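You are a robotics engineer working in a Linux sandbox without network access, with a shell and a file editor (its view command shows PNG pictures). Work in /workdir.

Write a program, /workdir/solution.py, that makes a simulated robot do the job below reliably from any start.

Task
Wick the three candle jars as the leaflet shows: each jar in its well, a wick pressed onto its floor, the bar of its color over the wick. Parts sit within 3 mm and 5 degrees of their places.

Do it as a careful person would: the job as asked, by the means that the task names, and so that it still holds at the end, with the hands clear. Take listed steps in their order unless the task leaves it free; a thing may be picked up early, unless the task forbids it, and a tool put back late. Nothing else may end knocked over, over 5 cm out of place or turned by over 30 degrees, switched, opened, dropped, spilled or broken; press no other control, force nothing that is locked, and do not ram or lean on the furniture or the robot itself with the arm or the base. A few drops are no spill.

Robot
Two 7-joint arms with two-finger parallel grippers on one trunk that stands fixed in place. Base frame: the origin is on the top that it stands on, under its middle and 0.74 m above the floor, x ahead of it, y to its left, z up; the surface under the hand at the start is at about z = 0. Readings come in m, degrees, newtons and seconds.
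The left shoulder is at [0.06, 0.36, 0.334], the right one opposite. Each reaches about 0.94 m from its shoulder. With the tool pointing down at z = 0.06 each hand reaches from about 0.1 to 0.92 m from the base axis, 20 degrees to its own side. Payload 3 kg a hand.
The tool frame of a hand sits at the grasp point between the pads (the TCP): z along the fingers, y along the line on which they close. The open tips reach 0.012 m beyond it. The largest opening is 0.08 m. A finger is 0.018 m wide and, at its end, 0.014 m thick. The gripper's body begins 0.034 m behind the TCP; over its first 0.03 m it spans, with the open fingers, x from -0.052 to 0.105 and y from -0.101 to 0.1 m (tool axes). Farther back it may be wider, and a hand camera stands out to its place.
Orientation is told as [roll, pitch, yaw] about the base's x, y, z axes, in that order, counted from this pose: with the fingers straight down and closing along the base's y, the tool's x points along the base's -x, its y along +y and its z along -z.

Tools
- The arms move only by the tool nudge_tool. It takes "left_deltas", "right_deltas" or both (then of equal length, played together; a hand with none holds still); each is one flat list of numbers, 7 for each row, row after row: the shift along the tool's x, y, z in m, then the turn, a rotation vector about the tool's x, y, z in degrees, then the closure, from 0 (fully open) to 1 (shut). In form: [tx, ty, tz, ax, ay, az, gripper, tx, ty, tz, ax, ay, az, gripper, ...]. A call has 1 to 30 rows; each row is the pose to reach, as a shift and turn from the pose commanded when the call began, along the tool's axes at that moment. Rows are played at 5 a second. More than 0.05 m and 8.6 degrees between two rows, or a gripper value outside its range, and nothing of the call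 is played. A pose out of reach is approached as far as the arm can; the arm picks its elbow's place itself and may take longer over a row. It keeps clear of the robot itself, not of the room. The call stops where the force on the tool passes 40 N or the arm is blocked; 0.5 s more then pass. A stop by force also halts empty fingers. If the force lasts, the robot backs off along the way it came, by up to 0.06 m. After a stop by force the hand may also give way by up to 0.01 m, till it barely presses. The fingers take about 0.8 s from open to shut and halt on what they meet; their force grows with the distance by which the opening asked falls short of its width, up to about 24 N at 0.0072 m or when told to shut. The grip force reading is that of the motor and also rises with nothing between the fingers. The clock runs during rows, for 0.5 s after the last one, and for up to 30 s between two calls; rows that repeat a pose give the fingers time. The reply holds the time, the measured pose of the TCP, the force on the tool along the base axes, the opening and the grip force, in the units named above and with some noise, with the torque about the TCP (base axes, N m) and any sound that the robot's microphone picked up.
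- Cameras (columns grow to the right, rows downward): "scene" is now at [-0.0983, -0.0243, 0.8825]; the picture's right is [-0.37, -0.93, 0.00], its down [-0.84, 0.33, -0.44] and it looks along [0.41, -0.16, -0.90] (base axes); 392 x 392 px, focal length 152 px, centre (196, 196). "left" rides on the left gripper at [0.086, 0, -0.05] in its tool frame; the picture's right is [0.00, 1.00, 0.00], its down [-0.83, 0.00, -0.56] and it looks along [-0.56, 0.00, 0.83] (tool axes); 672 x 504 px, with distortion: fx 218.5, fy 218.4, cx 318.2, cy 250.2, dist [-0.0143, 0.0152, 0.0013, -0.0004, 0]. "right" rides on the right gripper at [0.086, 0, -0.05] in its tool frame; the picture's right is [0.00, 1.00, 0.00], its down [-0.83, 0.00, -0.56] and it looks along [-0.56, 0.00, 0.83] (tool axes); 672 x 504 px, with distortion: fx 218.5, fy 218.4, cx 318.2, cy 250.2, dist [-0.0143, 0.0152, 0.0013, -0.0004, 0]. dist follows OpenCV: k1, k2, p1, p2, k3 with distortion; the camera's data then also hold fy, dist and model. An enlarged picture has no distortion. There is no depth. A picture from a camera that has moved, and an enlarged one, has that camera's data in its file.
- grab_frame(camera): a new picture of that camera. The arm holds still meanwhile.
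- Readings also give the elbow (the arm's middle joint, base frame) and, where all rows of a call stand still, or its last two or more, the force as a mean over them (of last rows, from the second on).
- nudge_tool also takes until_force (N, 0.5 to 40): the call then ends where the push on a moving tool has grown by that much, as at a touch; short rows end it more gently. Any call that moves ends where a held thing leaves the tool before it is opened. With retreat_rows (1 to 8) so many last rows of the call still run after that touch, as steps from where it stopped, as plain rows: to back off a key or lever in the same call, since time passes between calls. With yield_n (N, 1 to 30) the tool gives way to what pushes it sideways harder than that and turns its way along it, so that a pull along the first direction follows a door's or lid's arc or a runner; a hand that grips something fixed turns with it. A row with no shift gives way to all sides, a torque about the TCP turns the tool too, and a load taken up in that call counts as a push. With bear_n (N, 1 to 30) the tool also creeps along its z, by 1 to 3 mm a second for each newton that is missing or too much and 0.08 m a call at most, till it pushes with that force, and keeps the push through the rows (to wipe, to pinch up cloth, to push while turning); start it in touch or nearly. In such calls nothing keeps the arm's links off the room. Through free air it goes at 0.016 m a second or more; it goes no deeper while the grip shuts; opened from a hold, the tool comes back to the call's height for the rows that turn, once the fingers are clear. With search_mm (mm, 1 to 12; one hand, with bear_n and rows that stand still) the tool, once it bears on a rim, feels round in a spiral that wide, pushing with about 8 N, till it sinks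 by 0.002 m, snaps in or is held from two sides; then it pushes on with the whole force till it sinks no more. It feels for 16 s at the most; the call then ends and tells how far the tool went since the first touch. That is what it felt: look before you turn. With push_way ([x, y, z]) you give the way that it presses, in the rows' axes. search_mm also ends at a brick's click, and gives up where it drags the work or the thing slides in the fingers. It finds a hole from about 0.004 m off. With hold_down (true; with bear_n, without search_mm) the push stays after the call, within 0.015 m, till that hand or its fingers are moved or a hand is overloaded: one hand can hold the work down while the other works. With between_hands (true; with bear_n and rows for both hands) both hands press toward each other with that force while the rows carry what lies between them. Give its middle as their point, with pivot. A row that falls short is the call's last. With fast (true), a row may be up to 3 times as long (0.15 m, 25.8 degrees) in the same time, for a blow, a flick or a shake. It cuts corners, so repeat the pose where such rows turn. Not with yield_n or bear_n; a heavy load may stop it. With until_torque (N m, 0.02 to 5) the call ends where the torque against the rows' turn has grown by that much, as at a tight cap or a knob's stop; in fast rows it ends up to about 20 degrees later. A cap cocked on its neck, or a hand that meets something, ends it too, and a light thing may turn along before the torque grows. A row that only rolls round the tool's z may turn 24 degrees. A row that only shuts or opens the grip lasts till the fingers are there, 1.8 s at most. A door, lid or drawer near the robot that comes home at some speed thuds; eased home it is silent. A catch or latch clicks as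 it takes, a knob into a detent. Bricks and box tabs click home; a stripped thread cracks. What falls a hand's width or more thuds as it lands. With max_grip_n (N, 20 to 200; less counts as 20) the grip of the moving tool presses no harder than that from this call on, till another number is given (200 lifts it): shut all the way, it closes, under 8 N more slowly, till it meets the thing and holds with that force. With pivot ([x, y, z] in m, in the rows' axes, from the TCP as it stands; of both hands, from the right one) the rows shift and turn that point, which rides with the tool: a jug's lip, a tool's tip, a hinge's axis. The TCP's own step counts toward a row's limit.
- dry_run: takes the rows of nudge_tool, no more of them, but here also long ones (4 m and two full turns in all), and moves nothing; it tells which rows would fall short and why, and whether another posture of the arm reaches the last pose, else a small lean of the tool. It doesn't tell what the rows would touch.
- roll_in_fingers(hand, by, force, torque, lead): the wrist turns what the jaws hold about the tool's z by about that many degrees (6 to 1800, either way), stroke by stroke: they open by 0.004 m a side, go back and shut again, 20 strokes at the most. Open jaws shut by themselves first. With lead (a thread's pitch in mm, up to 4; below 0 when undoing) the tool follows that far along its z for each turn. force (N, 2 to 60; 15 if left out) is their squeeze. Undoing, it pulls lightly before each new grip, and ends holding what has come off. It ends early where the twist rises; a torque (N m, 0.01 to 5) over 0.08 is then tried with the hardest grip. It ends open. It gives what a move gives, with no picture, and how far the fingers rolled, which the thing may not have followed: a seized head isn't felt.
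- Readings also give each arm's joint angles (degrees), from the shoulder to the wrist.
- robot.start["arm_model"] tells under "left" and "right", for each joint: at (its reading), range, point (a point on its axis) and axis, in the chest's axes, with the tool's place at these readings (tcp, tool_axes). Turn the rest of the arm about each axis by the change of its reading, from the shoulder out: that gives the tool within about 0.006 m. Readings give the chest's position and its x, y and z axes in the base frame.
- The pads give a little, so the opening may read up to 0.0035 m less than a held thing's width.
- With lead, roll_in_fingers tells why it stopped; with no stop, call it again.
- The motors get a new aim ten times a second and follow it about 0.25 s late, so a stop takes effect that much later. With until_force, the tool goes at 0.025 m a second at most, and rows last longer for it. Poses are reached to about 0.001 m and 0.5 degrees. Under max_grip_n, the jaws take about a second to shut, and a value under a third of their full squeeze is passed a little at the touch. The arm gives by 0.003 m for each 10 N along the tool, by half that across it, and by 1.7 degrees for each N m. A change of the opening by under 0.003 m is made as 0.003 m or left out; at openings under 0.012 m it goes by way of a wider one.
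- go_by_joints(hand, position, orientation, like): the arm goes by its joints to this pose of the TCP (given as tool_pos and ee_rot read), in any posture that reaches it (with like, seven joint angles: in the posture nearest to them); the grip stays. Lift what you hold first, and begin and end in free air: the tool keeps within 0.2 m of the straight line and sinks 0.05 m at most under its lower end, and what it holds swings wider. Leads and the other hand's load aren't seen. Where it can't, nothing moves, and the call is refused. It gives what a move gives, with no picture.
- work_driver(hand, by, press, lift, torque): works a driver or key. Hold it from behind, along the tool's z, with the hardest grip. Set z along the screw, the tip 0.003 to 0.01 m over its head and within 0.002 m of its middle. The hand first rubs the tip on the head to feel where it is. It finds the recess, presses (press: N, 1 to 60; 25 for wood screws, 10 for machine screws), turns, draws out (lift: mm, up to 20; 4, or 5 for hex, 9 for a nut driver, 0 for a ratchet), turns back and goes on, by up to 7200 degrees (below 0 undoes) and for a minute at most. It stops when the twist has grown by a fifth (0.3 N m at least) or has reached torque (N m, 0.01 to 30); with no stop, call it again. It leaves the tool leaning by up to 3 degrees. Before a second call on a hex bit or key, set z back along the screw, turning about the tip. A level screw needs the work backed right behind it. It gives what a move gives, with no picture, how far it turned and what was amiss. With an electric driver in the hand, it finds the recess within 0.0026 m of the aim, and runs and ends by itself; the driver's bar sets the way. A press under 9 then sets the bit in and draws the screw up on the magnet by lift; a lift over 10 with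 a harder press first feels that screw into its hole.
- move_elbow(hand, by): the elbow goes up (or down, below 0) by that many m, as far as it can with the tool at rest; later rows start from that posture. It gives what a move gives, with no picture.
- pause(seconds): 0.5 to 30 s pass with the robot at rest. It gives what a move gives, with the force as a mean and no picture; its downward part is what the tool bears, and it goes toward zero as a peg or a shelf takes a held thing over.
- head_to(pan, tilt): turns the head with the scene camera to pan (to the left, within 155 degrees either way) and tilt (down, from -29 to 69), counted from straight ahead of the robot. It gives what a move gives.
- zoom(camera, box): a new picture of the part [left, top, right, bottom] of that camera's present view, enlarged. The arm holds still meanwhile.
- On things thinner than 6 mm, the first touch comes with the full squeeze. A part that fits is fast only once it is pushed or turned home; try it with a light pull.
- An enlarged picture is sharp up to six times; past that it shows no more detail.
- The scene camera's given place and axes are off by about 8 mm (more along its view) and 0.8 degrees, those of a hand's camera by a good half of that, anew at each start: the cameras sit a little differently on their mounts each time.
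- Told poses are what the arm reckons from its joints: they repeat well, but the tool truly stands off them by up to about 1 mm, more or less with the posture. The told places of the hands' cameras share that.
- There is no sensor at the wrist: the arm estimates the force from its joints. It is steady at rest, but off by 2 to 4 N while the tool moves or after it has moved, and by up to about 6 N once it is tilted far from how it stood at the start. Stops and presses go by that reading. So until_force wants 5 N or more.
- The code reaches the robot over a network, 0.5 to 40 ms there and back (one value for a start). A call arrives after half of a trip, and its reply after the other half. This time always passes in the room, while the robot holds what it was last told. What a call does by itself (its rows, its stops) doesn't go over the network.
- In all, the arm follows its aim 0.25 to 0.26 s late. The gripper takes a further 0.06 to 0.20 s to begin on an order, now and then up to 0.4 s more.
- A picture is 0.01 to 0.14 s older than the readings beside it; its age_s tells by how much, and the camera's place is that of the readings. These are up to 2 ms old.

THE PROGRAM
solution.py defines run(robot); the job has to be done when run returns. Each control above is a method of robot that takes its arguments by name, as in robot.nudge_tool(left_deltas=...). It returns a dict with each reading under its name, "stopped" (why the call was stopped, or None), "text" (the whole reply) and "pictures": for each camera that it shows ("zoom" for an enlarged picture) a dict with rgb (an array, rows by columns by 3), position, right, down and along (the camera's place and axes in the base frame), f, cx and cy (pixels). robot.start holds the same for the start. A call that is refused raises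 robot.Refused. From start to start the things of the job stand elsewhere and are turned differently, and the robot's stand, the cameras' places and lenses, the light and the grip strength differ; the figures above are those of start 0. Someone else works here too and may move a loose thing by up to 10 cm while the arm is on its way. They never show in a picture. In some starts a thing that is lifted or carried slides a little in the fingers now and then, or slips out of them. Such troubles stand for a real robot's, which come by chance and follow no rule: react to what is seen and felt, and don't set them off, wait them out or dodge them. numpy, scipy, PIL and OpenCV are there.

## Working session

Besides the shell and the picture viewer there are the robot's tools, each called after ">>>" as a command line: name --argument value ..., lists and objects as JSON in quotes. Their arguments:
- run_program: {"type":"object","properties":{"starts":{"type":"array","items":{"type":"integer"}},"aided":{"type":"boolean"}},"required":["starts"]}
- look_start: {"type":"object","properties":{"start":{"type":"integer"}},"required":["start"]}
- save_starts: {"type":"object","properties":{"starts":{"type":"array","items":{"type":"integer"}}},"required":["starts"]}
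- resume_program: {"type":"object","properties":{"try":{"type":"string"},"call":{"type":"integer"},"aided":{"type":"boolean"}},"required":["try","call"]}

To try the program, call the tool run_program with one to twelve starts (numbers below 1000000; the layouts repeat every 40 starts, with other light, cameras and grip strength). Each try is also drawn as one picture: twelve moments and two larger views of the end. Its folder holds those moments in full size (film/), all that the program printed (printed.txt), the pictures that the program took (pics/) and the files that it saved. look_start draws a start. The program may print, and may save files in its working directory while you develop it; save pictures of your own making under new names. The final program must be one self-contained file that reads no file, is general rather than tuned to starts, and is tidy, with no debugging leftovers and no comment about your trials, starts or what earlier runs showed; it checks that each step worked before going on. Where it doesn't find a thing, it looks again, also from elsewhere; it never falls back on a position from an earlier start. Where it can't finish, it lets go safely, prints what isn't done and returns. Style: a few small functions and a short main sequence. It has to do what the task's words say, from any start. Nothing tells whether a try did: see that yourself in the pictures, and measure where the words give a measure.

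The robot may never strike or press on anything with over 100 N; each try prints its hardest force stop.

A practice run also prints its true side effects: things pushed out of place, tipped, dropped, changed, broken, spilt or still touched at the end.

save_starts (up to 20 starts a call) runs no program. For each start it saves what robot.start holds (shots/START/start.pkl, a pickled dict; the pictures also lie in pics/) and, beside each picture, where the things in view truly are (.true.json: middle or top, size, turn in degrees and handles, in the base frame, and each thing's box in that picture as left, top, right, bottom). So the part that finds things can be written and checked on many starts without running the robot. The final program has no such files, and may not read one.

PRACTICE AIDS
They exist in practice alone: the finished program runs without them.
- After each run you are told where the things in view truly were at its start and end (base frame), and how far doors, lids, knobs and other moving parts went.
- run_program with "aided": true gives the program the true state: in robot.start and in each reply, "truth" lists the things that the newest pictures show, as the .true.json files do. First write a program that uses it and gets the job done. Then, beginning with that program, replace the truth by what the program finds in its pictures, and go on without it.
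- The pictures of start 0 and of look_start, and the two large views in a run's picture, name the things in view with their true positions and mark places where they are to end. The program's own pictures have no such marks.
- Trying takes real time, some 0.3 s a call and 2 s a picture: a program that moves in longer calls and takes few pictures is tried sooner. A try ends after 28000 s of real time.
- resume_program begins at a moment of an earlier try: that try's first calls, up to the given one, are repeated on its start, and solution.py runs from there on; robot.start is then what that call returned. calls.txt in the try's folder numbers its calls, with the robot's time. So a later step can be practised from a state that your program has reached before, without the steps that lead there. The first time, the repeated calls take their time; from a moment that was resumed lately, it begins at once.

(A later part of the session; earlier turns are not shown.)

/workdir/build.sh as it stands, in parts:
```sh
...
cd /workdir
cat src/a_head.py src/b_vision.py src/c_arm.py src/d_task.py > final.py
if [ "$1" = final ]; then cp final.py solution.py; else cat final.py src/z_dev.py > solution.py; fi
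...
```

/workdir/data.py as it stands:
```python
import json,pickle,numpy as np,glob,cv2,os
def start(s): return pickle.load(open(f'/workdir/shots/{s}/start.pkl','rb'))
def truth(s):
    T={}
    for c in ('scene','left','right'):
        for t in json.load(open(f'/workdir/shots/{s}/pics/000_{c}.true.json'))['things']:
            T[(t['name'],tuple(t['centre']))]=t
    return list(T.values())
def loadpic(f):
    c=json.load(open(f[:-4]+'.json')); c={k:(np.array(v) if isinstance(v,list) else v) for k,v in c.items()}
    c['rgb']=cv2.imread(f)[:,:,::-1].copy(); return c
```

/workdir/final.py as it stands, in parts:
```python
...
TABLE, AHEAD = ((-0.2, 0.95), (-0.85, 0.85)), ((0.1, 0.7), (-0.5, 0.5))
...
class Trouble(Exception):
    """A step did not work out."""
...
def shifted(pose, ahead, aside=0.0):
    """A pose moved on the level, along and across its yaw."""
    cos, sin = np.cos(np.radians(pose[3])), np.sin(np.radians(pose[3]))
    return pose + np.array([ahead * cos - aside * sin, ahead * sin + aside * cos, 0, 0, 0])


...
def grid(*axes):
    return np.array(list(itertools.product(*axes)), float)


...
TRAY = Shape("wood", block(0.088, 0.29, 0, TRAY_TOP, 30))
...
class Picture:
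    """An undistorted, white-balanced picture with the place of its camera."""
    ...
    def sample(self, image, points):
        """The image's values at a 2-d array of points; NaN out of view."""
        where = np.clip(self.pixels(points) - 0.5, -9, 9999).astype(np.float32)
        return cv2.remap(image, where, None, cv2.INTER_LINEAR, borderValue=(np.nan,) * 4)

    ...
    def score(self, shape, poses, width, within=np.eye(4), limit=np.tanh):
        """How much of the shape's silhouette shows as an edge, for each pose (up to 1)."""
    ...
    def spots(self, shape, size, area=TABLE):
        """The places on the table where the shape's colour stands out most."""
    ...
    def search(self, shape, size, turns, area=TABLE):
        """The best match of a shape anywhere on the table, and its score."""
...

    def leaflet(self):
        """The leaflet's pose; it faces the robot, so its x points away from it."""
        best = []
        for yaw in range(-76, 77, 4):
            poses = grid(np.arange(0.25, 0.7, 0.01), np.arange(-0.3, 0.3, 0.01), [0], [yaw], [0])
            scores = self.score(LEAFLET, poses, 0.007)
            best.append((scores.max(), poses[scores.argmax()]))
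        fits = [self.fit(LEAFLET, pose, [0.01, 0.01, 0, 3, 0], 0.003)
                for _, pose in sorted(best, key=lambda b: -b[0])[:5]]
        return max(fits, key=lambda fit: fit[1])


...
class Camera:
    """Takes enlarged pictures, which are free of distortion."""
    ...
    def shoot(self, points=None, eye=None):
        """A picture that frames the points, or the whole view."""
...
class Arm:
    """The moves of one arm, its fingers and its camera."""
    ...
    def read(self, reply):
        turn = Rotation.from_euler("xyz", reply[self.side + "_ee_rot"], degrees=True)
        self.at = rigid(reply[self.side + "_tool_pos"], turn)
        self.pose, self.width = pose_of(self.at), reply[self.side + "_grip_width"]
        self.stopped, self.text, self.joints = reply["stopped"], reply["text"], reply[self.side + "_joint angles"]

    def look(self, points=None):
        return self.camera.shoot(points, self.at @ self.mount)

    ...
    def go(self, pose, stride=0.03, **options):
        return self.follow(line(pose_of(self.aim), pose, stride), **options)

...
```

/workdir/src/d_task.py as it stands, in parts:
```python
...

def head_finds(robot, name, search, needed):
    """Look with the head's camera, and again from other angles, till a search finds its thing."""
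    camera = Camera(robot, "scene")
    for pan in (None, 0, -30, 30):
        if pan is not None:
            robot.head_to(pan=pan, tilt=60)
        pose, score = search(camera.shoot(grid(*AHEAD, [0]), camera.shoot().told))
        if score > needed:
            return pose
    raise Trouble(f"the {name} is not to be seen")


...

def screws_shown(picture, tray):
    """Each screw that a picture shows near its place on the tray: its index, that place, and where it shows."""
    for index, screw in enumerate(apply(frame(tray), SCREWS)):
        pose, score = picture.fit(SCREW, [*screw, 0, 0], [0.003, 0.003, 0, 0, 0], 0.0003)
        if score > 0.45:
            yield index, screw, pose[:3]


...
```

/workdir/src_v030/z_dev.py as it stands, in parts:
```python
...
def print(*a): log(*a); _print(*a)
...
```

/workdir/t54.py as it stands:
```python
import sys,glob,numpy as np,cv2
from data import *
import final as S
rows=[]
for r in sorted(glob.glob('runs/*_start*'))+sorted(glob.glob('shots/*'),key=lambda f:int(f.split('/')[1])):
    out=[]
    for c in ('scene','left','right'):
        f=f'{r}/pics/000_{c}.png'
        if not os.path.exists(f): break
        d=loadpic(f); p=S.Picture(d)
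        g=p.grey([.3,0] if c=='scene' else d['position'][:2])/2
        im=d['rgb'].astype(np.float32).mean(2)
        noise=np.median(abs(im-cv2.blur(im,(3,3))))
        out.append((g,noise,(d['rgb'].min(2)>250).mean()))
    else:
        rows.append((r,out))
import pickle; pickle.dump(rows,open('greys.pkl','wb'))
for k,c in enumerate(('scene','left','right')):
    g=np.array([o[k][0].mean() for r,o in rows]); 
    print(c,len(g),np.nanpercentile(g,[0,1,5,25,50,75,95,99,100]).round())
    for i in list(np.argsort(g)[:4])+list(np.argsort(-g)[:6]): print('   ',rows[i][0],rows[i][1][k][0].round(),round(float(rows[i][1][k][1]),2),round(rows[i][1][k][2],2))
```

>>> save_starts --starts '[2119,2120,2121,2122,2123,2124,2125,2126,2127,2128,2129,2130,2131,2132,2133,2134,2135,2136,2137,2138]'

```text
shots/2119: start.pkl, pics/000_scene.true.json, pics/000_right.true.json, pics/000_left.true.json
shots/2120: start.pkl, pics/000_scene.true.json, pics/000_right.true.json, pics/000_left.true.json
shots/2121: start.pkl, pics/000_scene.true.json, pics/000_right.true.json, pics/000_left.true.json
shots/2122: start.pkl, pics/000_scene.true.json, pics/000_right.true.json, pics/000_left.true.json
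shots/2123: start.pkl, pics/000_scene.true.json, pics/000_right.true.json, pics/000_left.true.json
shots/2124: start.pkl, pics/000_scene.true.json, pics/000_right.true.json, pics/000_left.true.json
shots/2125: start.pkl, pics/000_scene.true.json, pics/000_right.true.json, pics/000_left.true.json
shots/2126: start.pkl, pics/000_scene.true.json, pics/000_right.true.json, pics/000_left.true.json
shots/2127: start.pkl, pics/000_scene.true.json, pics/000_right.true.json, pics/000_left.true.json
shots/2128: start.pkl, pics/000_scene.true.json, pics/000_right.true.json, pics/000_left.true.json
shots/2129: start.pkl, pics/000_scene.true.json, pics/000_right.true.json, pics/000_left.true.json
shots/2130: start.pkl, pics/000_scene.true.json, pics/000_right.true.json, pics/000_left.true.json
shots/2131: start.pkl, pics/000_scene.true.json, pics/000_right.true.json, pics/000_left.true.json
shots/2132: start.pkl, pics/000_scene.true.json, pics/000_right.true.json, pics/000_left.true.json
shots/2133: start.pkl, pics/000_scene.true.json, pics/000_right.true.json, pics/000_left.true.json
shots/2134: start.pkl, pics/000_scene.true.json, pics/000_right.true.json, pics/000_left.true.json
shots/2135: start.pkl, pics/000_scene.true.json, pics/000_right.true.json, pics/000_left.true.json
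shots/2136: start.pkl, pics/000_scene.true.json, pics/000_right.true.json, pics/000_left.true.json
shots/2137: start.pkl, pics/000_scene.true.json, pics/000_right.true.json, pics/000_left.true.json
shots/2138: start.pkl, pics/000_scene.true.json, pics/000_right.true.json, pics/000_left.true.json
```

>>> save_starts --starts '[2139,2140,2141,2142,2143,2144,2145,2146,2147,2148,2149,2150,2151,2152,2153,2154,2155,2156,2157,2158]'

```text
shots/2139: start.pkl, pics/000_scene.true.json, pics/000_right.true.json, pics/000_left.true.json
shots/2140: start.pkl, pics/000_scene.true.json, pics/000_right.true.json, pics/000_left.true.json
shots/2141: start.pkl, pics/000_scene.true.json, pics/000_right.true.json, pics/000_left.true.json
shots/2142: start.pkl, pics/000_scene.true.json, pics/000_right.true.json, pics/000_left.true.json
shots/2143: start.pkl, pics/000_scene.true.json, pics/000_right.true.json, pics/000_left.true.json
shots/2144: start.pkl, pics/000_scene.true.json, pics/000_right.true.json, pics/000_left.true.json
shots/2145: start.pkl, pics/000_scene.true.json, pics/000_right.true.json, pics/000_left.true.json
shots/2146: start.pkl, pics/000_scene.true.json, pics/000_right.true.json, pics/000_left.true.json
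shots/2147: start.pkl, pics/000_scene.true.json, pics/000_right.true.json, pics/000_left.true.json
shots/2148: start.pkl, pics/000_scene.true.json, pics/000_right.true.json, pics/000_left.true.json
shots/2149: start.pkl, pics/000_scene.true.json, pics/000_right.true.json, pics/000_left.true.json
shots/2150: start.pkl, pics/000_scene.true.json, pics/000_right.true.json, pics/000_left.true.json
shots/2151: start.pkl, pics/000_scene.true.json, pics/000_right.true.json, pics/000_left.true.json
shots/2152: start.pkl, pics/000_scene.true.json, pics/000_right.true.json, pics/000_left.true.json
shots/2153: start.pkl, pics/000_scene.true.json, pics/000_right.true.json, pics/000_left.true.json
shots/2154: start.pkl, pics/000_scene.true.json, pics/000_right.true.json, pics/000_left.true.json
shots/2155: start.pkl, pics/000_scene.true.json, pics/000_right.true.json, pics/000_left.true.json
shots/2156: start.pkl, pics/000_scene.true.json, pics/000_right.true.json, pics/000_left.true.json
shots/2157: start.pkl, pics/000_scene.true.json, pics/000_right.true.json, pics/000_left.true.json
shots/2158: start.pkl, pics/000_scene.true.json, pics/000_right.true.json, pics/000_left.true.json
```

>>> save_starts --starts '[2159,2160,2161,2162,2163,2164,2165,2166,2167,2168,2169,2170,2171,2172,2173,2174,2175,2176,2177,2178]'

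```text
shots/2159: start.pkl, pics/000_scene.true.json, pics/000_right.true.json, pics/000_left.true.json
shots/2160: start.pkl, pics/000_scene.true.json, pics/000_right.true.json, pics/000_left.true.json
shots/2161: start.pkl, pics/000_scene.true.json, pics/000_right.true.json, pics/000_left.true.json
shots/2162: start.pkl, pics/000_scene.true.json, pics/000_right.true.json, pics/000_left.true.json
shots/2163: start.pkl, pics/000_scene.true.json, pics/000_right.true.json, pics/000_left.true.json
shots/2164: start.pkl, pics/000_scene.true.json, pics/000_right.true.json, pics/000_left.true.json
shots/2165: start.pkl, pics/000_scene.true.json, pics/000_right.true.json, pics/000_left.true.json
shots/2166: start.pkl, pics/000_scene.true.json, pics/000_right.true.json, pics/000_left.true.json
shots/2167: start.pkl, pics/000_scene.true.json, pics/000_right.true.json, pics/000_left.true.json
shots/2168: start.pkl, pics/000_scene.true.json, pics/000_right.true.json, pics/000_left.true.json
shots/2169: start.pkl, pics/000_scene.true.json, pics/000_right.true.json, pics/000_left.true.json
shots/2170: start.pkl, pics/000_scene.true.json, pics/000_right.true.json, pics/000_left.true.json
shots/2171: start.pkl, pics/000_scene.true.json, pics/000_right.true.json, pics/000_left.true.json
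shots/2172: start.pkl, pics/000_scene.true.json, pics/000_right.true.json, pics/000_left.true.json
shots/2173: start.pkl, pics/000_scene.true.json, pics/000_right.true.json, pics/000_left.true.json
shots/2174: start.pkl, pics/000_scene.true.json, pics/000_right.true.json, pics/000_left.true.json
shots/2175: start.pkl, pics/000_scene.true.json, pics/000_right.true.json, pics/000_left.true.json
shots/2176: start.pkl, pics/000_scene.true.json, pics/000_right.true.json, pics/000_left.true.json
shots/2177: start.pkl, pics/000_scene.true.json, pics/000_right.true.json, pics/000_left.true.json
shots/2178: start.pkl, pics/000_scene.true.json, pics/000_right.true.json, pics/000_left.true.json
```

>>> save_starts --starts '[2179,2180,2181,2182,2183,2184,2185,2186,2187,2188,2189,2190,2191,2192,2193,2194,2195,2196,2197,2198]'

```text
shots/2179: start.pkl, pics/000_scene.true.json, pics/000_right.true.json, pics/000_left.true.json
shots/2180: start.pkl, pics/000_scene.true.json, pics/000_right.true.json, pics/000_left.true.json
shots/2181: start.pkl, pics/000_scene.true.json, pics/000_right.true.json, pics/000_left.true.json
shots/2182: start.pkl, pics/000_scene.true.json, pics/000_right.true.json, pics/000_left.true.json
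shots/2183: start.pkl, pics/000_scene.true.json, pics/000_right.true.json, pics/000_left.true.json
shots/2184: start.pkl, pics/000_scene.true.json, pics/000_right.true.json, pics/000_left.true.json
shots/2185: start.pkl, pics/000_scene.true.json, pics/000_right.true.json, pics/000_left.true.json
shots/2186: start.pkl, pics/000_scene.true.json, pics/000_right.true.json, pics/000_left.true.json
shots/2187: start.pkl, pics/000_scene.true.json, pics/000_right.true.json, pics/000_left.true.json
shots/2188: start.pkl, pics/000_scene.true.json, pics/000_right.true.json, pics/000_left.true.json
shots/2189: start.pkl, pics/000_scene.true.json, pics/000_right.true.json, pics/000_left.true.json
shots/2190: start.pkl, pics/000_scene.true.json, pics/000_right.true.json, pics/000_left.true.json
shots/2191: start.pkl, pics/000_scene.true.json, pics/000_right.true.json, pics/000_left.true.json
shots/2192: start.pkl, pics/000_scene.true.json, pics/000_right.true.json, pics/000_left.true.json
shots/2193: start.pkl, pics/000_scene.true.json, pics/000_right.true.json, pics/000_left.true.json
shots/2194: start.pkl, pics/000_scene.true.json, pics/000_right.true.json, pics/000_left.true.json
shots/2195: start.pkl, pics/000_scene.true.json, pics/000_right.true.json, pics/000_left.true.json
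shots/2196: start.pkl, pics/000_scene.true.json, pics/000_right.true.json, pics/000_left.true.json
shots/2197: start.pkl, pics/000_scene.true.json, pics/000_right.true.json, pics/000_left.true.json
shots/2198: start.pkl, pics/000_scene.true.json, pics/000_right.true.json, pics/000_left.true.json
```

```bash
cd /workdir; df -h . | tail -1; sed -i 's/rows=\[\]/rows=[]; seen=set()/; s/^    out=\[\]/    out=[]; k=int(r.replace("start","\/").split("\/")[-1])\n    if k in seen: continue\n    seen.add(k)/' t54.py; python3 t54.py 2>&1 | grep -v Warn
```

```text
/dev/vda        252G  7.5G   74G  10% /
scene 288 [ 95.  96.  99. 106. 111. 116. 124. 135. 214.]
    runs/014_start3 [99. 95. 91.] 0.59 0.0
    shots/2041 [102.  96.  89.] 0.67 0.0
    shots/2119 [97. 96. 94.] 0.7 0.0
    shots/2189 [96. 97. 95.] 1.44 0.0
    runs/034_start1037 [221. 214. 207.] 0.44 0.39
    shots/2032 [146. 138. 129.] 1.33 0.01
    runs/031_start1015 [139. 136. 132.] 0.59 0.05
    shots/2131 [141. 135. 128.] 1.26 0.08
    shots/2086 [135. 133. 129.] 1.63 0.09
    shots/2127 [139. 130. 124.] 1.11 0.02
left 288 [ 59.  84. 109. 127. 140. 157. 185. 196. 206.]
    shots/2156 [69. 61. 47.] 0.37 0.0
    shots/2061 [75. 67. 52.] 1.04 0.0
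    shots/2181 [79. 72. 54.] 0.56 0.0
    shots/2068 [97. 86. 78.] 0.56 0.0
    shots/2019 [215. 209. 195.] 0.48 0.0
    shots/2088 [210. 203. 189.] 0.96 0.0
    runs/027_start29 [208. 199. 184.] 1.22 0.0
    shots/2113 [205. 199. 184.] 1.07 0.0
    shots/2102 [205. 197. 179.] 0.89 0.0
    runs/014_start8 [210. 193. 179.] 0.59 0.0
right 288 [ 82. 104. 110. 122. 129. 139. 160. 187. 200.]
    shots/2070 [81. 83. 82.] 0.56 0.0
    shots/2126 [105. 100.  93.] 0.44 0.0
    shots/2088 [110. 105.  97.] 0.7 0.0
    shots/0 [113. 106.  95.] 0.78 0.0
    runs/031_start1012 [199. 204. 198.] 1.3 0.0
    shots/2012 [204. 195. 179.] 0.44 0.0
    runs/031_start1013 [189. 192. 184.] 0.74 0.0
    shots/2053 [200. 189. 172.] 1.22 0.0
    shots/2133 [190. 187. 176.] 1.19 0.0
    shots/2023 [196. 186. 169.] 0.56 0.0
```

```bash
cd /workdir && sed -n 52,212p src/c_arm.py
```

```text
# ---------------------------------------------------------------- the robot

class Camera:
    """Takes enlarged pictures, which are free of distortion."""

    def __init__(self, robot, name):
        self.robot, self.name = robot, name
        self.lens = Picture(robot.start["pictures"][name])
        self.white, self.correction = None, np.eye(4)

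    def shoot(self, points=None, eye=None):
        """A picture that frames the points, or the whole view."""
        size = self.lens.rgb.shape[1::-1]
        box = np.array([(0, 0), size])
        if points is not None:
            pixels = np.clip(self.lens.pixels(points, eye @ self.correction), 8, np.subtract(size, 8))
            box = np.array([pixels.min(0) - 8, pixels.max(0) + 8])
        data = self.robot.zoom(camera=self.name, box=box.astype(int).ravel().tolist())["pictures"]["zoom"]
        if self.white is None:
            self.white = Picture(data).grey([0.3, 0])
        return Picture(data, self.white, self.correction)


class Arm:
    """The moves of one arm, its fingers and its camera."""

    def __init__(self, robot, side):
        self.robot, self.side, self.sign = robot, side, 1 if side == "left" else -1
        self.shoulder = np.array([0.06, 0.36 * self.sign, 0.334])
        self.opening = FULLY_OPEN
        self.read(robot.start)
        self.aim = self.at
        self.camera = Camera(robot, side)
        self.mount = np.linalg.inv(self.at) @ self.camera.lens.told

    def read(self, reply):
        turn = Rotation.from_euler("xyz", reply[self.side + "_ee_rot"], degrees=True)
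        self.at = rigid(reply[self.side + "_tool_pos"], turn)
        self.pose, self.width = pose_of(self.at), reply[self.side + "_grip_width"]
        self.stopped, self.text, self.joints = reply["stopped"], reply["text"], reply[self.side + "_joint angles"]

    def look(self, points=None):
        return self.camera.shoot(points, self.at @ self.mount)

    def rows(self, frames):
        steps, flip = np.linalg.inv(self.aim) @ frames, [-1, 1, -1]
        turns = Rotation.from_matrix(steps[:, :3, :3]).as_rotvec(degrees=True)
        closure = np.full(len(steps), 1 - self.opening / FULLY_OPEN)
        rows = np.column_stack([steps[:, :3, 3] * flip, turns * flip, closure])
        return {self.side + "_deltas": rows.ravel().tolist()}

    def follow(self, poses, **options):
        """Play these poses, and tell whether the hand got to the last one."""
        for part in np.array_split(poses, 1 + len(poses) // 22):
            self.read(self.robot.nudge_tool(**self.rows(frame(part)), **options))
            miss = self.pose - part[-1]
            miss[3] = wrap(miss[3])
            if self.stopped or np.linalg.norm(miss[:3]) > 0.005 or abs(miss[3:]).max() > 2:
                self.aim = frame(self.pose)
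                return False
            self.aim = frame(part[-1] + 0.4 * miss)
        return True

    def go(self, pose, stride=0.03, **options):
        return self.follow(line(pose_of(self.aim), pose, stride), **options)

    def settle(self, pose):
        """Go to a pose nearby, as exactly as the arm can."""
        for _ in range(4):
            if not self.go(pose, 0.015):
                raise Trouble("the arm was held up")
            if apart(self.pose, pose) < 0.0006:
                return

    def fingers(self, opening):
        self.opening = min(opening, FULLY_OPEN)
        self.read(self.robot.nudge_tool(**self.rows(self.aim[None])))

    def polar(self, poses):
        """Distance and bearing from the shoulder, z, yaw counted from that bearing, and tilt."""
        x, y, z, yaw, tilt = np.asarray(poses).T
        x, y, middle = x - self.shoulder[0], y - self.shoulder[1], -45 * self.sign
        bearing = np.degrees(np.arctan2(y, x))
        return np.array([np.hypot(x, y), bearing, z, wrap(yaw - bearing - middle) + middle, tilt]).T

    def unpolar(self, polar):
        distance, bearing, z, yaw, tilt = np.asarray(polar).T
        x, y = distance * np.cos(np.radians(bearing)), distance * np.sin(np.radians(bearing))
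        return np.array([x + self.shoulder[0], y + self.shoulder[1], z, yaw + bearing, tilt]).T

    def wrists(self, frames):
        """For each frame of the hand, points along the wrist's axis, and its distance from the shoulder."""
        up, flange = frames[:, :3, 2], apply(frames, [[0, 0, 0.207]])[:, 0]
        across = unit(np.cross(up, (flange - self.shoulder) * [1, 1, 0]))
        wrist = flange + 0.088 * np.cross(up, across)
        return (wrist[:, None] + across[:, None] * np.array([[-0.07], [0], [0.07]]),
                np.linalg.norm(wrist - self.shoulder, axis=1))

    def room(self, poses, points, obstacles):
        """The clearance of hand and wrist at each pose; -1 where it is out of reach."""
        frames, room = frame(poses), np.full(len(poses), -1.0)
        points, (wrists, span) = apply(frames, points), self.wrists(frames)
        twist = self.polar(poses)[:, 3] + 45 * self.sign
        able = (span > 0.18) & (span < 0.7) & (abs(twist) < 155) & (points[..., 2].min(1) > 0.002)
        room[able] = np.minimum(clearance(points[able], obstacles), clearance(wrists[able], obstacles) - 0.06)
        return room

    def ease(self, poses):
        """1 for a pose that the arm takes with ease; less for a twisted or straight wrist, a folded or long arm."""
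        span, twist = self.wrists(frame(poses))[1], self.polar(poses)[:, 3]
        outward = -np.sin(np.radians(poses[:, 4])) * np.cos(np.radians(twist))
        strain = ((twist / 100) ** 2 + abs(poses[:, 4] - TILTS[0]) / 15 + np.maximum(outward, 0) / 0.1
                  + np.maximum(0.23 - span, 0) / 0.012 + np.maximum(span - 0.65, 0) / 0.025)
        return 1 / (1 + 0.1 * strain)

    def can_follow(self, poses):
        picked = np.unique(np.linspace(0, len(poses) - 1, 30).round().astype(int))
        return "fall short" not in self.robot.dry_run(**self.rows(frame(poses[picked])))["text"]

    def sweep(self, goal, rise, bulge, skew, lag):
        """Poses on a curve around the shoulder, from here to the goal, with one of the DETOURS."""
        start, end = self.polar(self.pose), self.polar(goal)
        share, across = np.linspace(0, 1, 400)[:, None], [goal[1] - self.pose[1], self.pose[0] - goal[0], 1e-6]
        poses = self.unpolar(start + share * (end - start))
        poses[:, :3] += bulge * np.sin(np.pi * (share + skew * share * (1 - share))) * unit(across)
        poses[:, 2] = np.maximum(poses[:, 2], min(start[2], end[2]) + rise)
        turned = np.clip(share * (1 + abs(lag)) - max(lag, 0), 0, 1)
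        poses[:, 3:] = poses[0, 3:] + turned * (poses[-1, 3:] - poses[0, 3:])
        steps = np.diff(poses, axis=0)
        size = np.maximum(np.linalg.norm(steps[:, :3], axis=1) / 0.028, np.linalg.norm(steps[:, 3:], axis=1) / 6)
        counted = np.r_[0, np.cumsum(size)]
        way = poses[np.searchsorted(counted, np.linspace(0, counted[-1], 2 + int(counted[-1])))]
        return np.vstack([line(self.pose, way[0]), way[1:], line(way[-1], goal)])

    def ways(self, goal, points, obstacles):
        """Clear ways to a pose, the low, plain and roomy ones first; near its ends a way may be as tight as they."""
        ends, choices = np.array([self.pose, goal]), itertools.product((0.015, 0.008, ENOUGH_ROOM), DETOURS)
        at_ends = np.maximum(self.room(ends, points, obstacles), [-1, -ENOUGH_ROOM]) - 0.003
        for wanted, detour in sorted(choices, key=lambda c: abs(c[1]) @ [1, 0.12, 0.001, 0.02] - 18 * c[0]):
            way = self.sweep(goal, *detour)
            near = np.linalg.norm(way[:, None, :2] - ends[:, :2], axis=2) < 0.08
            needed = np.where(near, np.minimum(at_ends, wanted), wanted).min(1)
            if all((self.room(way, some, obstacles) > needed).all() for some in (points[::11], points)):
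                yield way

    def route(self, goal, points, obstacles, then):
        """A clear way to a pose that the arm can take, and go on from to `then`; or None."""
        ways = itertools.islice(self.ways(goal, points, obstacles), 0, 12, 2)
        return next((way for way in ways if self.can_follow(np.vstack([way, then]))), None)

    def unwind(self):
        """Where the elbow or the wrist has swung round so that the arm cannot go on, return to the usual posture."""
        rest = self.unpolar([0.3, -45 * self.sign, 0.35, 0, TILTS[0]])
        for _ in range(5):
            if max(abs(self.joints[2]), abs(self.joints[4])) < 70 or self.can_follow(self.sweep(rest, 0, 0, 0, 0)):
                return
            self.go(np.r_[self.pose[:2], rest[2], self.pose[3:]])
            with contextlib.suppress(self.robot.Refused):
                self.read(self.robot.go_by_joints(hand=self.side, position=rest[:3].tolist(),
                                                  orientation=[0, rest[4], rest[3]], like=[45, -15, 0, 140, 0, 90, 0]))
                self.aim = self.at
```

```bash
cd /workdir && python3 - <<'E'
import cv2,numpy as np,glob
rows=[]
for r in glob.glob('shots/*'):
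    for c in ('left','right'):
        im=cv2.imread(f'{r}/pics/000_{c}.png'); g=im.mean(2)
        rows.append((np.median(g[:400]),np.percentile(g[:400],95),(im.max(2)>250).mean(),r,c))
rows.sort()
for x in rows[:4]+rows[-4:]: print(x)
by=sorted(rows,key=lambda x:-x[2])[:4]
for x in by: print('sat',x)
ims=[]
for x in rows[:4]+rows[-4:]+by:
    im=cv2.resize(cv2.imread(f'{x[3]}/pics/000_{x[4]}.png'),None,fx=.5,fy=.5,interpolation=cv2.INTER_AREA); cv2.putText(im,x[3][6:]+x[4],(5,20),0,.6,(0,0,255),2); ims.append(im)
cv2.imwrite('v.png',np.vstack([np.hstack(ims[i:i+4]) for i in (0,4,8)]))
E
```

```text
(np.float64(75.33333333333333), np.float64(115.33333333333333), np.float64(0.0), 'shots/2070', 'right')
(np.float64(87.66666666666667), np.float64(126.33333333333333), np.float64(0.0), 'shots/9', 'left')
(np.float64(100.33333333333333), np.float64(145.66666666666666), np.float64(0.0), 'shots/2013', 'left')
(np.float64(105.33333333333333), np.float64(157.33333333333334), np.float64(0.0), 'shots/2117', 'right')
(np.float64(160.33333333333334), np.float64(217.0), np.float64(0.0052053807634164775), 'shots/1037', 'left')
(np.float64(161.66666666666666), np.float64(208.33333333333334), np.float64(0.00010629251700680272), 'shots/2036', 'left')
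(np.float64(163.0), np.float64(246.33333333333334), np.float64(0.12202676209372638), 'shots/2189', 'right')
(np.float64(163.33333333333334), np.float64(215.0), np.float64(0.02584974962207105), 'shots/2054', 'left')
sat (np.float64(163.0), np.float64(246.33333333333334), np.float64(0.12202676209372638), 'shots/2189', 'right')
sat (np.float64(163.33333333333334), np.float64(215.0), np.float64(0.02584974962207105), 'shots/2054', 'left')
sat (np.float64(157.0), np.float64(215.0), np.float64(0.01757074357520786), 'shots/2047', 'left')
sat (np.float64(146.0), np.float64(221.33333333333334), np.float64(0.014987244897959183), 'shots/2010', 'right')
```

View /workdir/v.png

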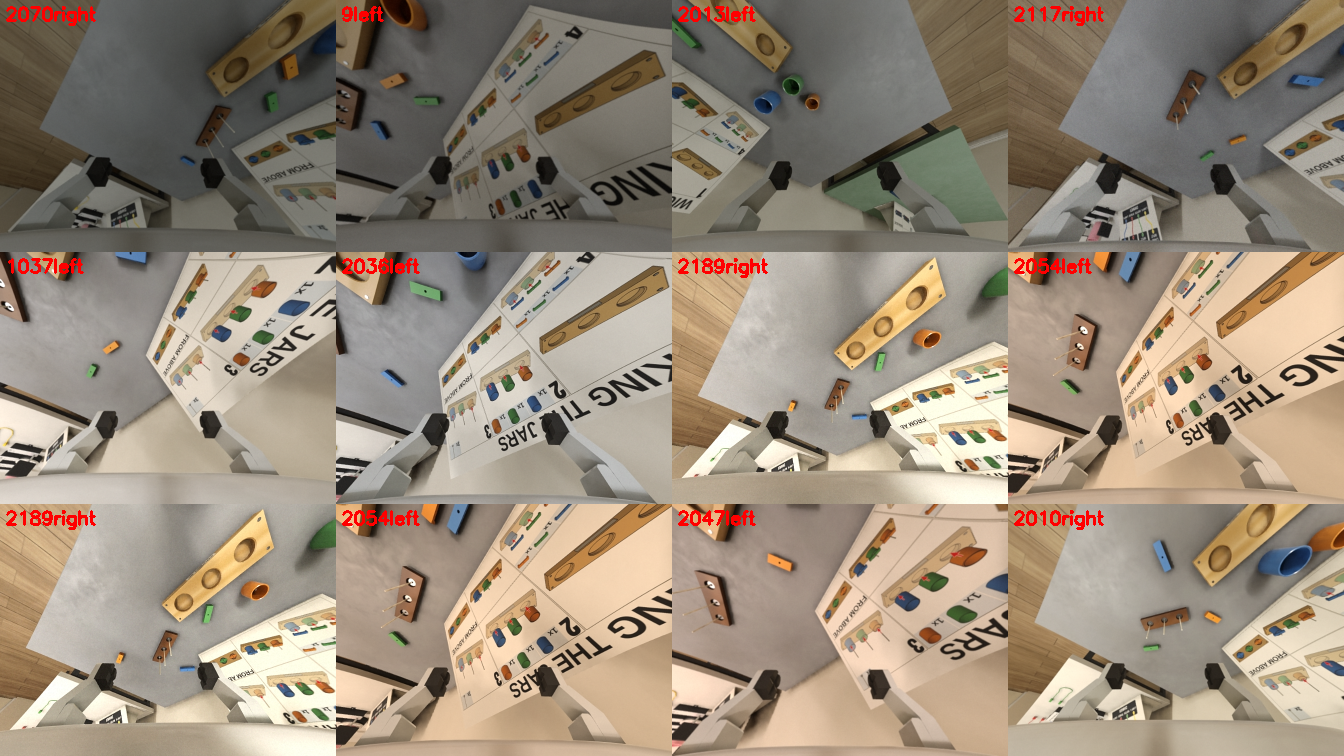

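```bash
cd /workdir && cp -r src src_v034 && python3 - <<'E'
s=open('src/d_task.py').read()
a=s.index('def head_finds'); b=s.index('def screws_shown')
s=s[:a]+'''def lift(arm):
    """Bring a hand high over the table, where it hides little from the head and sees much itself."""
    arm.go(np.r_[arm.pose[:2], max(arm.pose[2], 0.45), arm.pose[3:]])
    arm.go(np.array([0.33, 0.2 * arm.sign, 0.55, 0, 0]))


def overviews(robot, arms):
    """Pictures of the table: those of the head, turned several ways, and then those of the lifted hands."""
    head = Camera(robot, "scene")
    for pan in (None, 0, -30, 30):
        if pan is not None:
            robot.head_to(pan=pan, tilt=60)
        yield head.shoot(grid(*AHEAD, [0]), head.shoot().told)
    for arm in arms:
        lift(arm)
        yield arm.look()


def first_sight(robot, arms, *searches):
    """The poses that these searches find in the first overview that shows all their things."""
    for picture in overviews(robot, arms):
        poses, scores = zip(*[search(picture) for search in searches])
        if min(scores) > 0.35:
            return poses
    raise Trouble("tray and leaflet are not both to be seen")


def choose_arm(bench):
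    """Find tray and leaflet; take the arm on the tray's side and park the other."""
    arms = [Arm(bench.robot, side) for side in ("left", "right")]
    tray, = first_sight(bench.robot, arms, Picture.tray)
    bench.arm, idle = arms if tray[1] > 0 else arms[::-1]
    lift(idle)
    bench.tray, bench.leaflet = first_sight(bench.robot, [bench.arm, idle], Picture.tray, Picture.leaflet)
    idle.go(np.array([0.25, 0.31 * idle.sign, 0.66, 0, 0]))


'''+s[b:]
open('src/d_task.py','w').write(s)
s=open('src/b_vision.py').read()
s=s.replace('''    def leaflet(self):
        """The leaflet's pose; it faces the robot, so its x points away from it."""''','''    def tray(self):
        """The tray's pose, up to a half turn, and its score."""
        return self.search(TRAY, 0.08, range(0, 180, 6), AHEAD)

    def leaflet(self):
        """The leaflet's pose and its score; it faces the robot, so its x points away from it."""''')
open('src/b_vision.py','w').write(s)
E
./build.sh final; cp final.py v035.py
cat final.py - > solution.py <<'E'

np.set_printoptions(precision=3, suppress=True)
def run(robot):
    arms = [Arm(robot, side) for side in ("left", "right")]
    for arm in arms:
        lift(arm)
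        p = arm.look()
        t, l = p.tray(), p.leaflet()
        print(arm.side, arm.pose[:3], arm.stopped, 'tray', t[0] if t[0] is None else t[0][[0,1,3]], '%.2f' % t[1], 'leaf', shifted(l[0], 0.08)[[0,1,3]], '%.2f' % l[1])
E
cat > t55.py <<'E'
import glob,numpy as np
from data import *
import final as S
out=[]
for r in sorted(glob.glob('runs/03[0-4]_start*')+glob.glob('runs/02[5-9]_start*')):
    fs=sorted(glob.glob(r+'/pics/*_zoom.png'),key=lambda f:int(f.split('/')[-1].split('_')[0]))
    for f in fs[:8]:
        d=loadpic(f)
        if d['position'][2]<0.6:
            p=S.Picture(d); spots=S.grid(*[np.linspace(-0.15,0.15,31)]*2,[0])+[.3,0,0]
            v=p.sample(p.rgb,spots[None])[0]; ok=~np.isnan(v[:,0]); w=np.nanmedian(v,0)
            near=(abs(v[ok]/v[ok].sum(1,keepdims=True)-w/w.sum()).max(1)<0.012).mean()
            out.append((int(ok.sum()),r[5:],(w*255).round(),round(near,2))); break
out.sort(key=lambda x:x[0])
print(len(out)); [print(o) for o in out[:8]]
out.sort(key=lambda x:x[3]); [print(o) for o in out[:6]]
g=np.array([o[2].mean() for o in out]); print(np.percentile(g,[0,5,50,95,100]))
E
python3 t55.py
```

```text
1274 final.py
62
(332, '033_start1006', array([124., 125., 124.], dtype=float32), np.float64(0.76))
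(333, '031_start1019', array([117., 111., 103.], dtype=float32), np.float64(0.77))
(339, '031_start1023', array([109., 112., 107.], dtype=float32), np.float64(0.57))
(365, '031_start1013', array([147., 147., 143.], dtype=float32), np.float64(0.75))
(366, '028_start32', array([119., 116., 112.], dtype=float32), np.float64(0.76))
(367, '025_start6', array([133., 130., 123.], dtype=float32), np.float64(0.73))
(367, '026_start6', array([133., 130., 123.], dtype=float32), np.float64(0.73))
(371, '029_start37', array([105., 106., 105.], dtype=float32), np.float64(0.5))
(409, '025_start10', array([123., 113., 101.], dtype=float32), np.float64(0.44))
(371, '029_start37', array([105., 106., 105.], dtype=float32), np.float64(0.5))
(372, '030_start37', array([105., 106., 105.], dtype=float32), np.float64(0.5))
(426, '031_start1014', array([102.,  95.,  93.], dtype=float32), np.float64(0.5))
(403, '031_start1022', array([132., 121., 111.], dtype=float32), np.float64(0.51))
(410, '026_start10', array([122., 114., 101.], dtype=float32), np.float64(0.51))
[ 89.          96.73333092 111.83333206 130.66667175 145.66667175]
```

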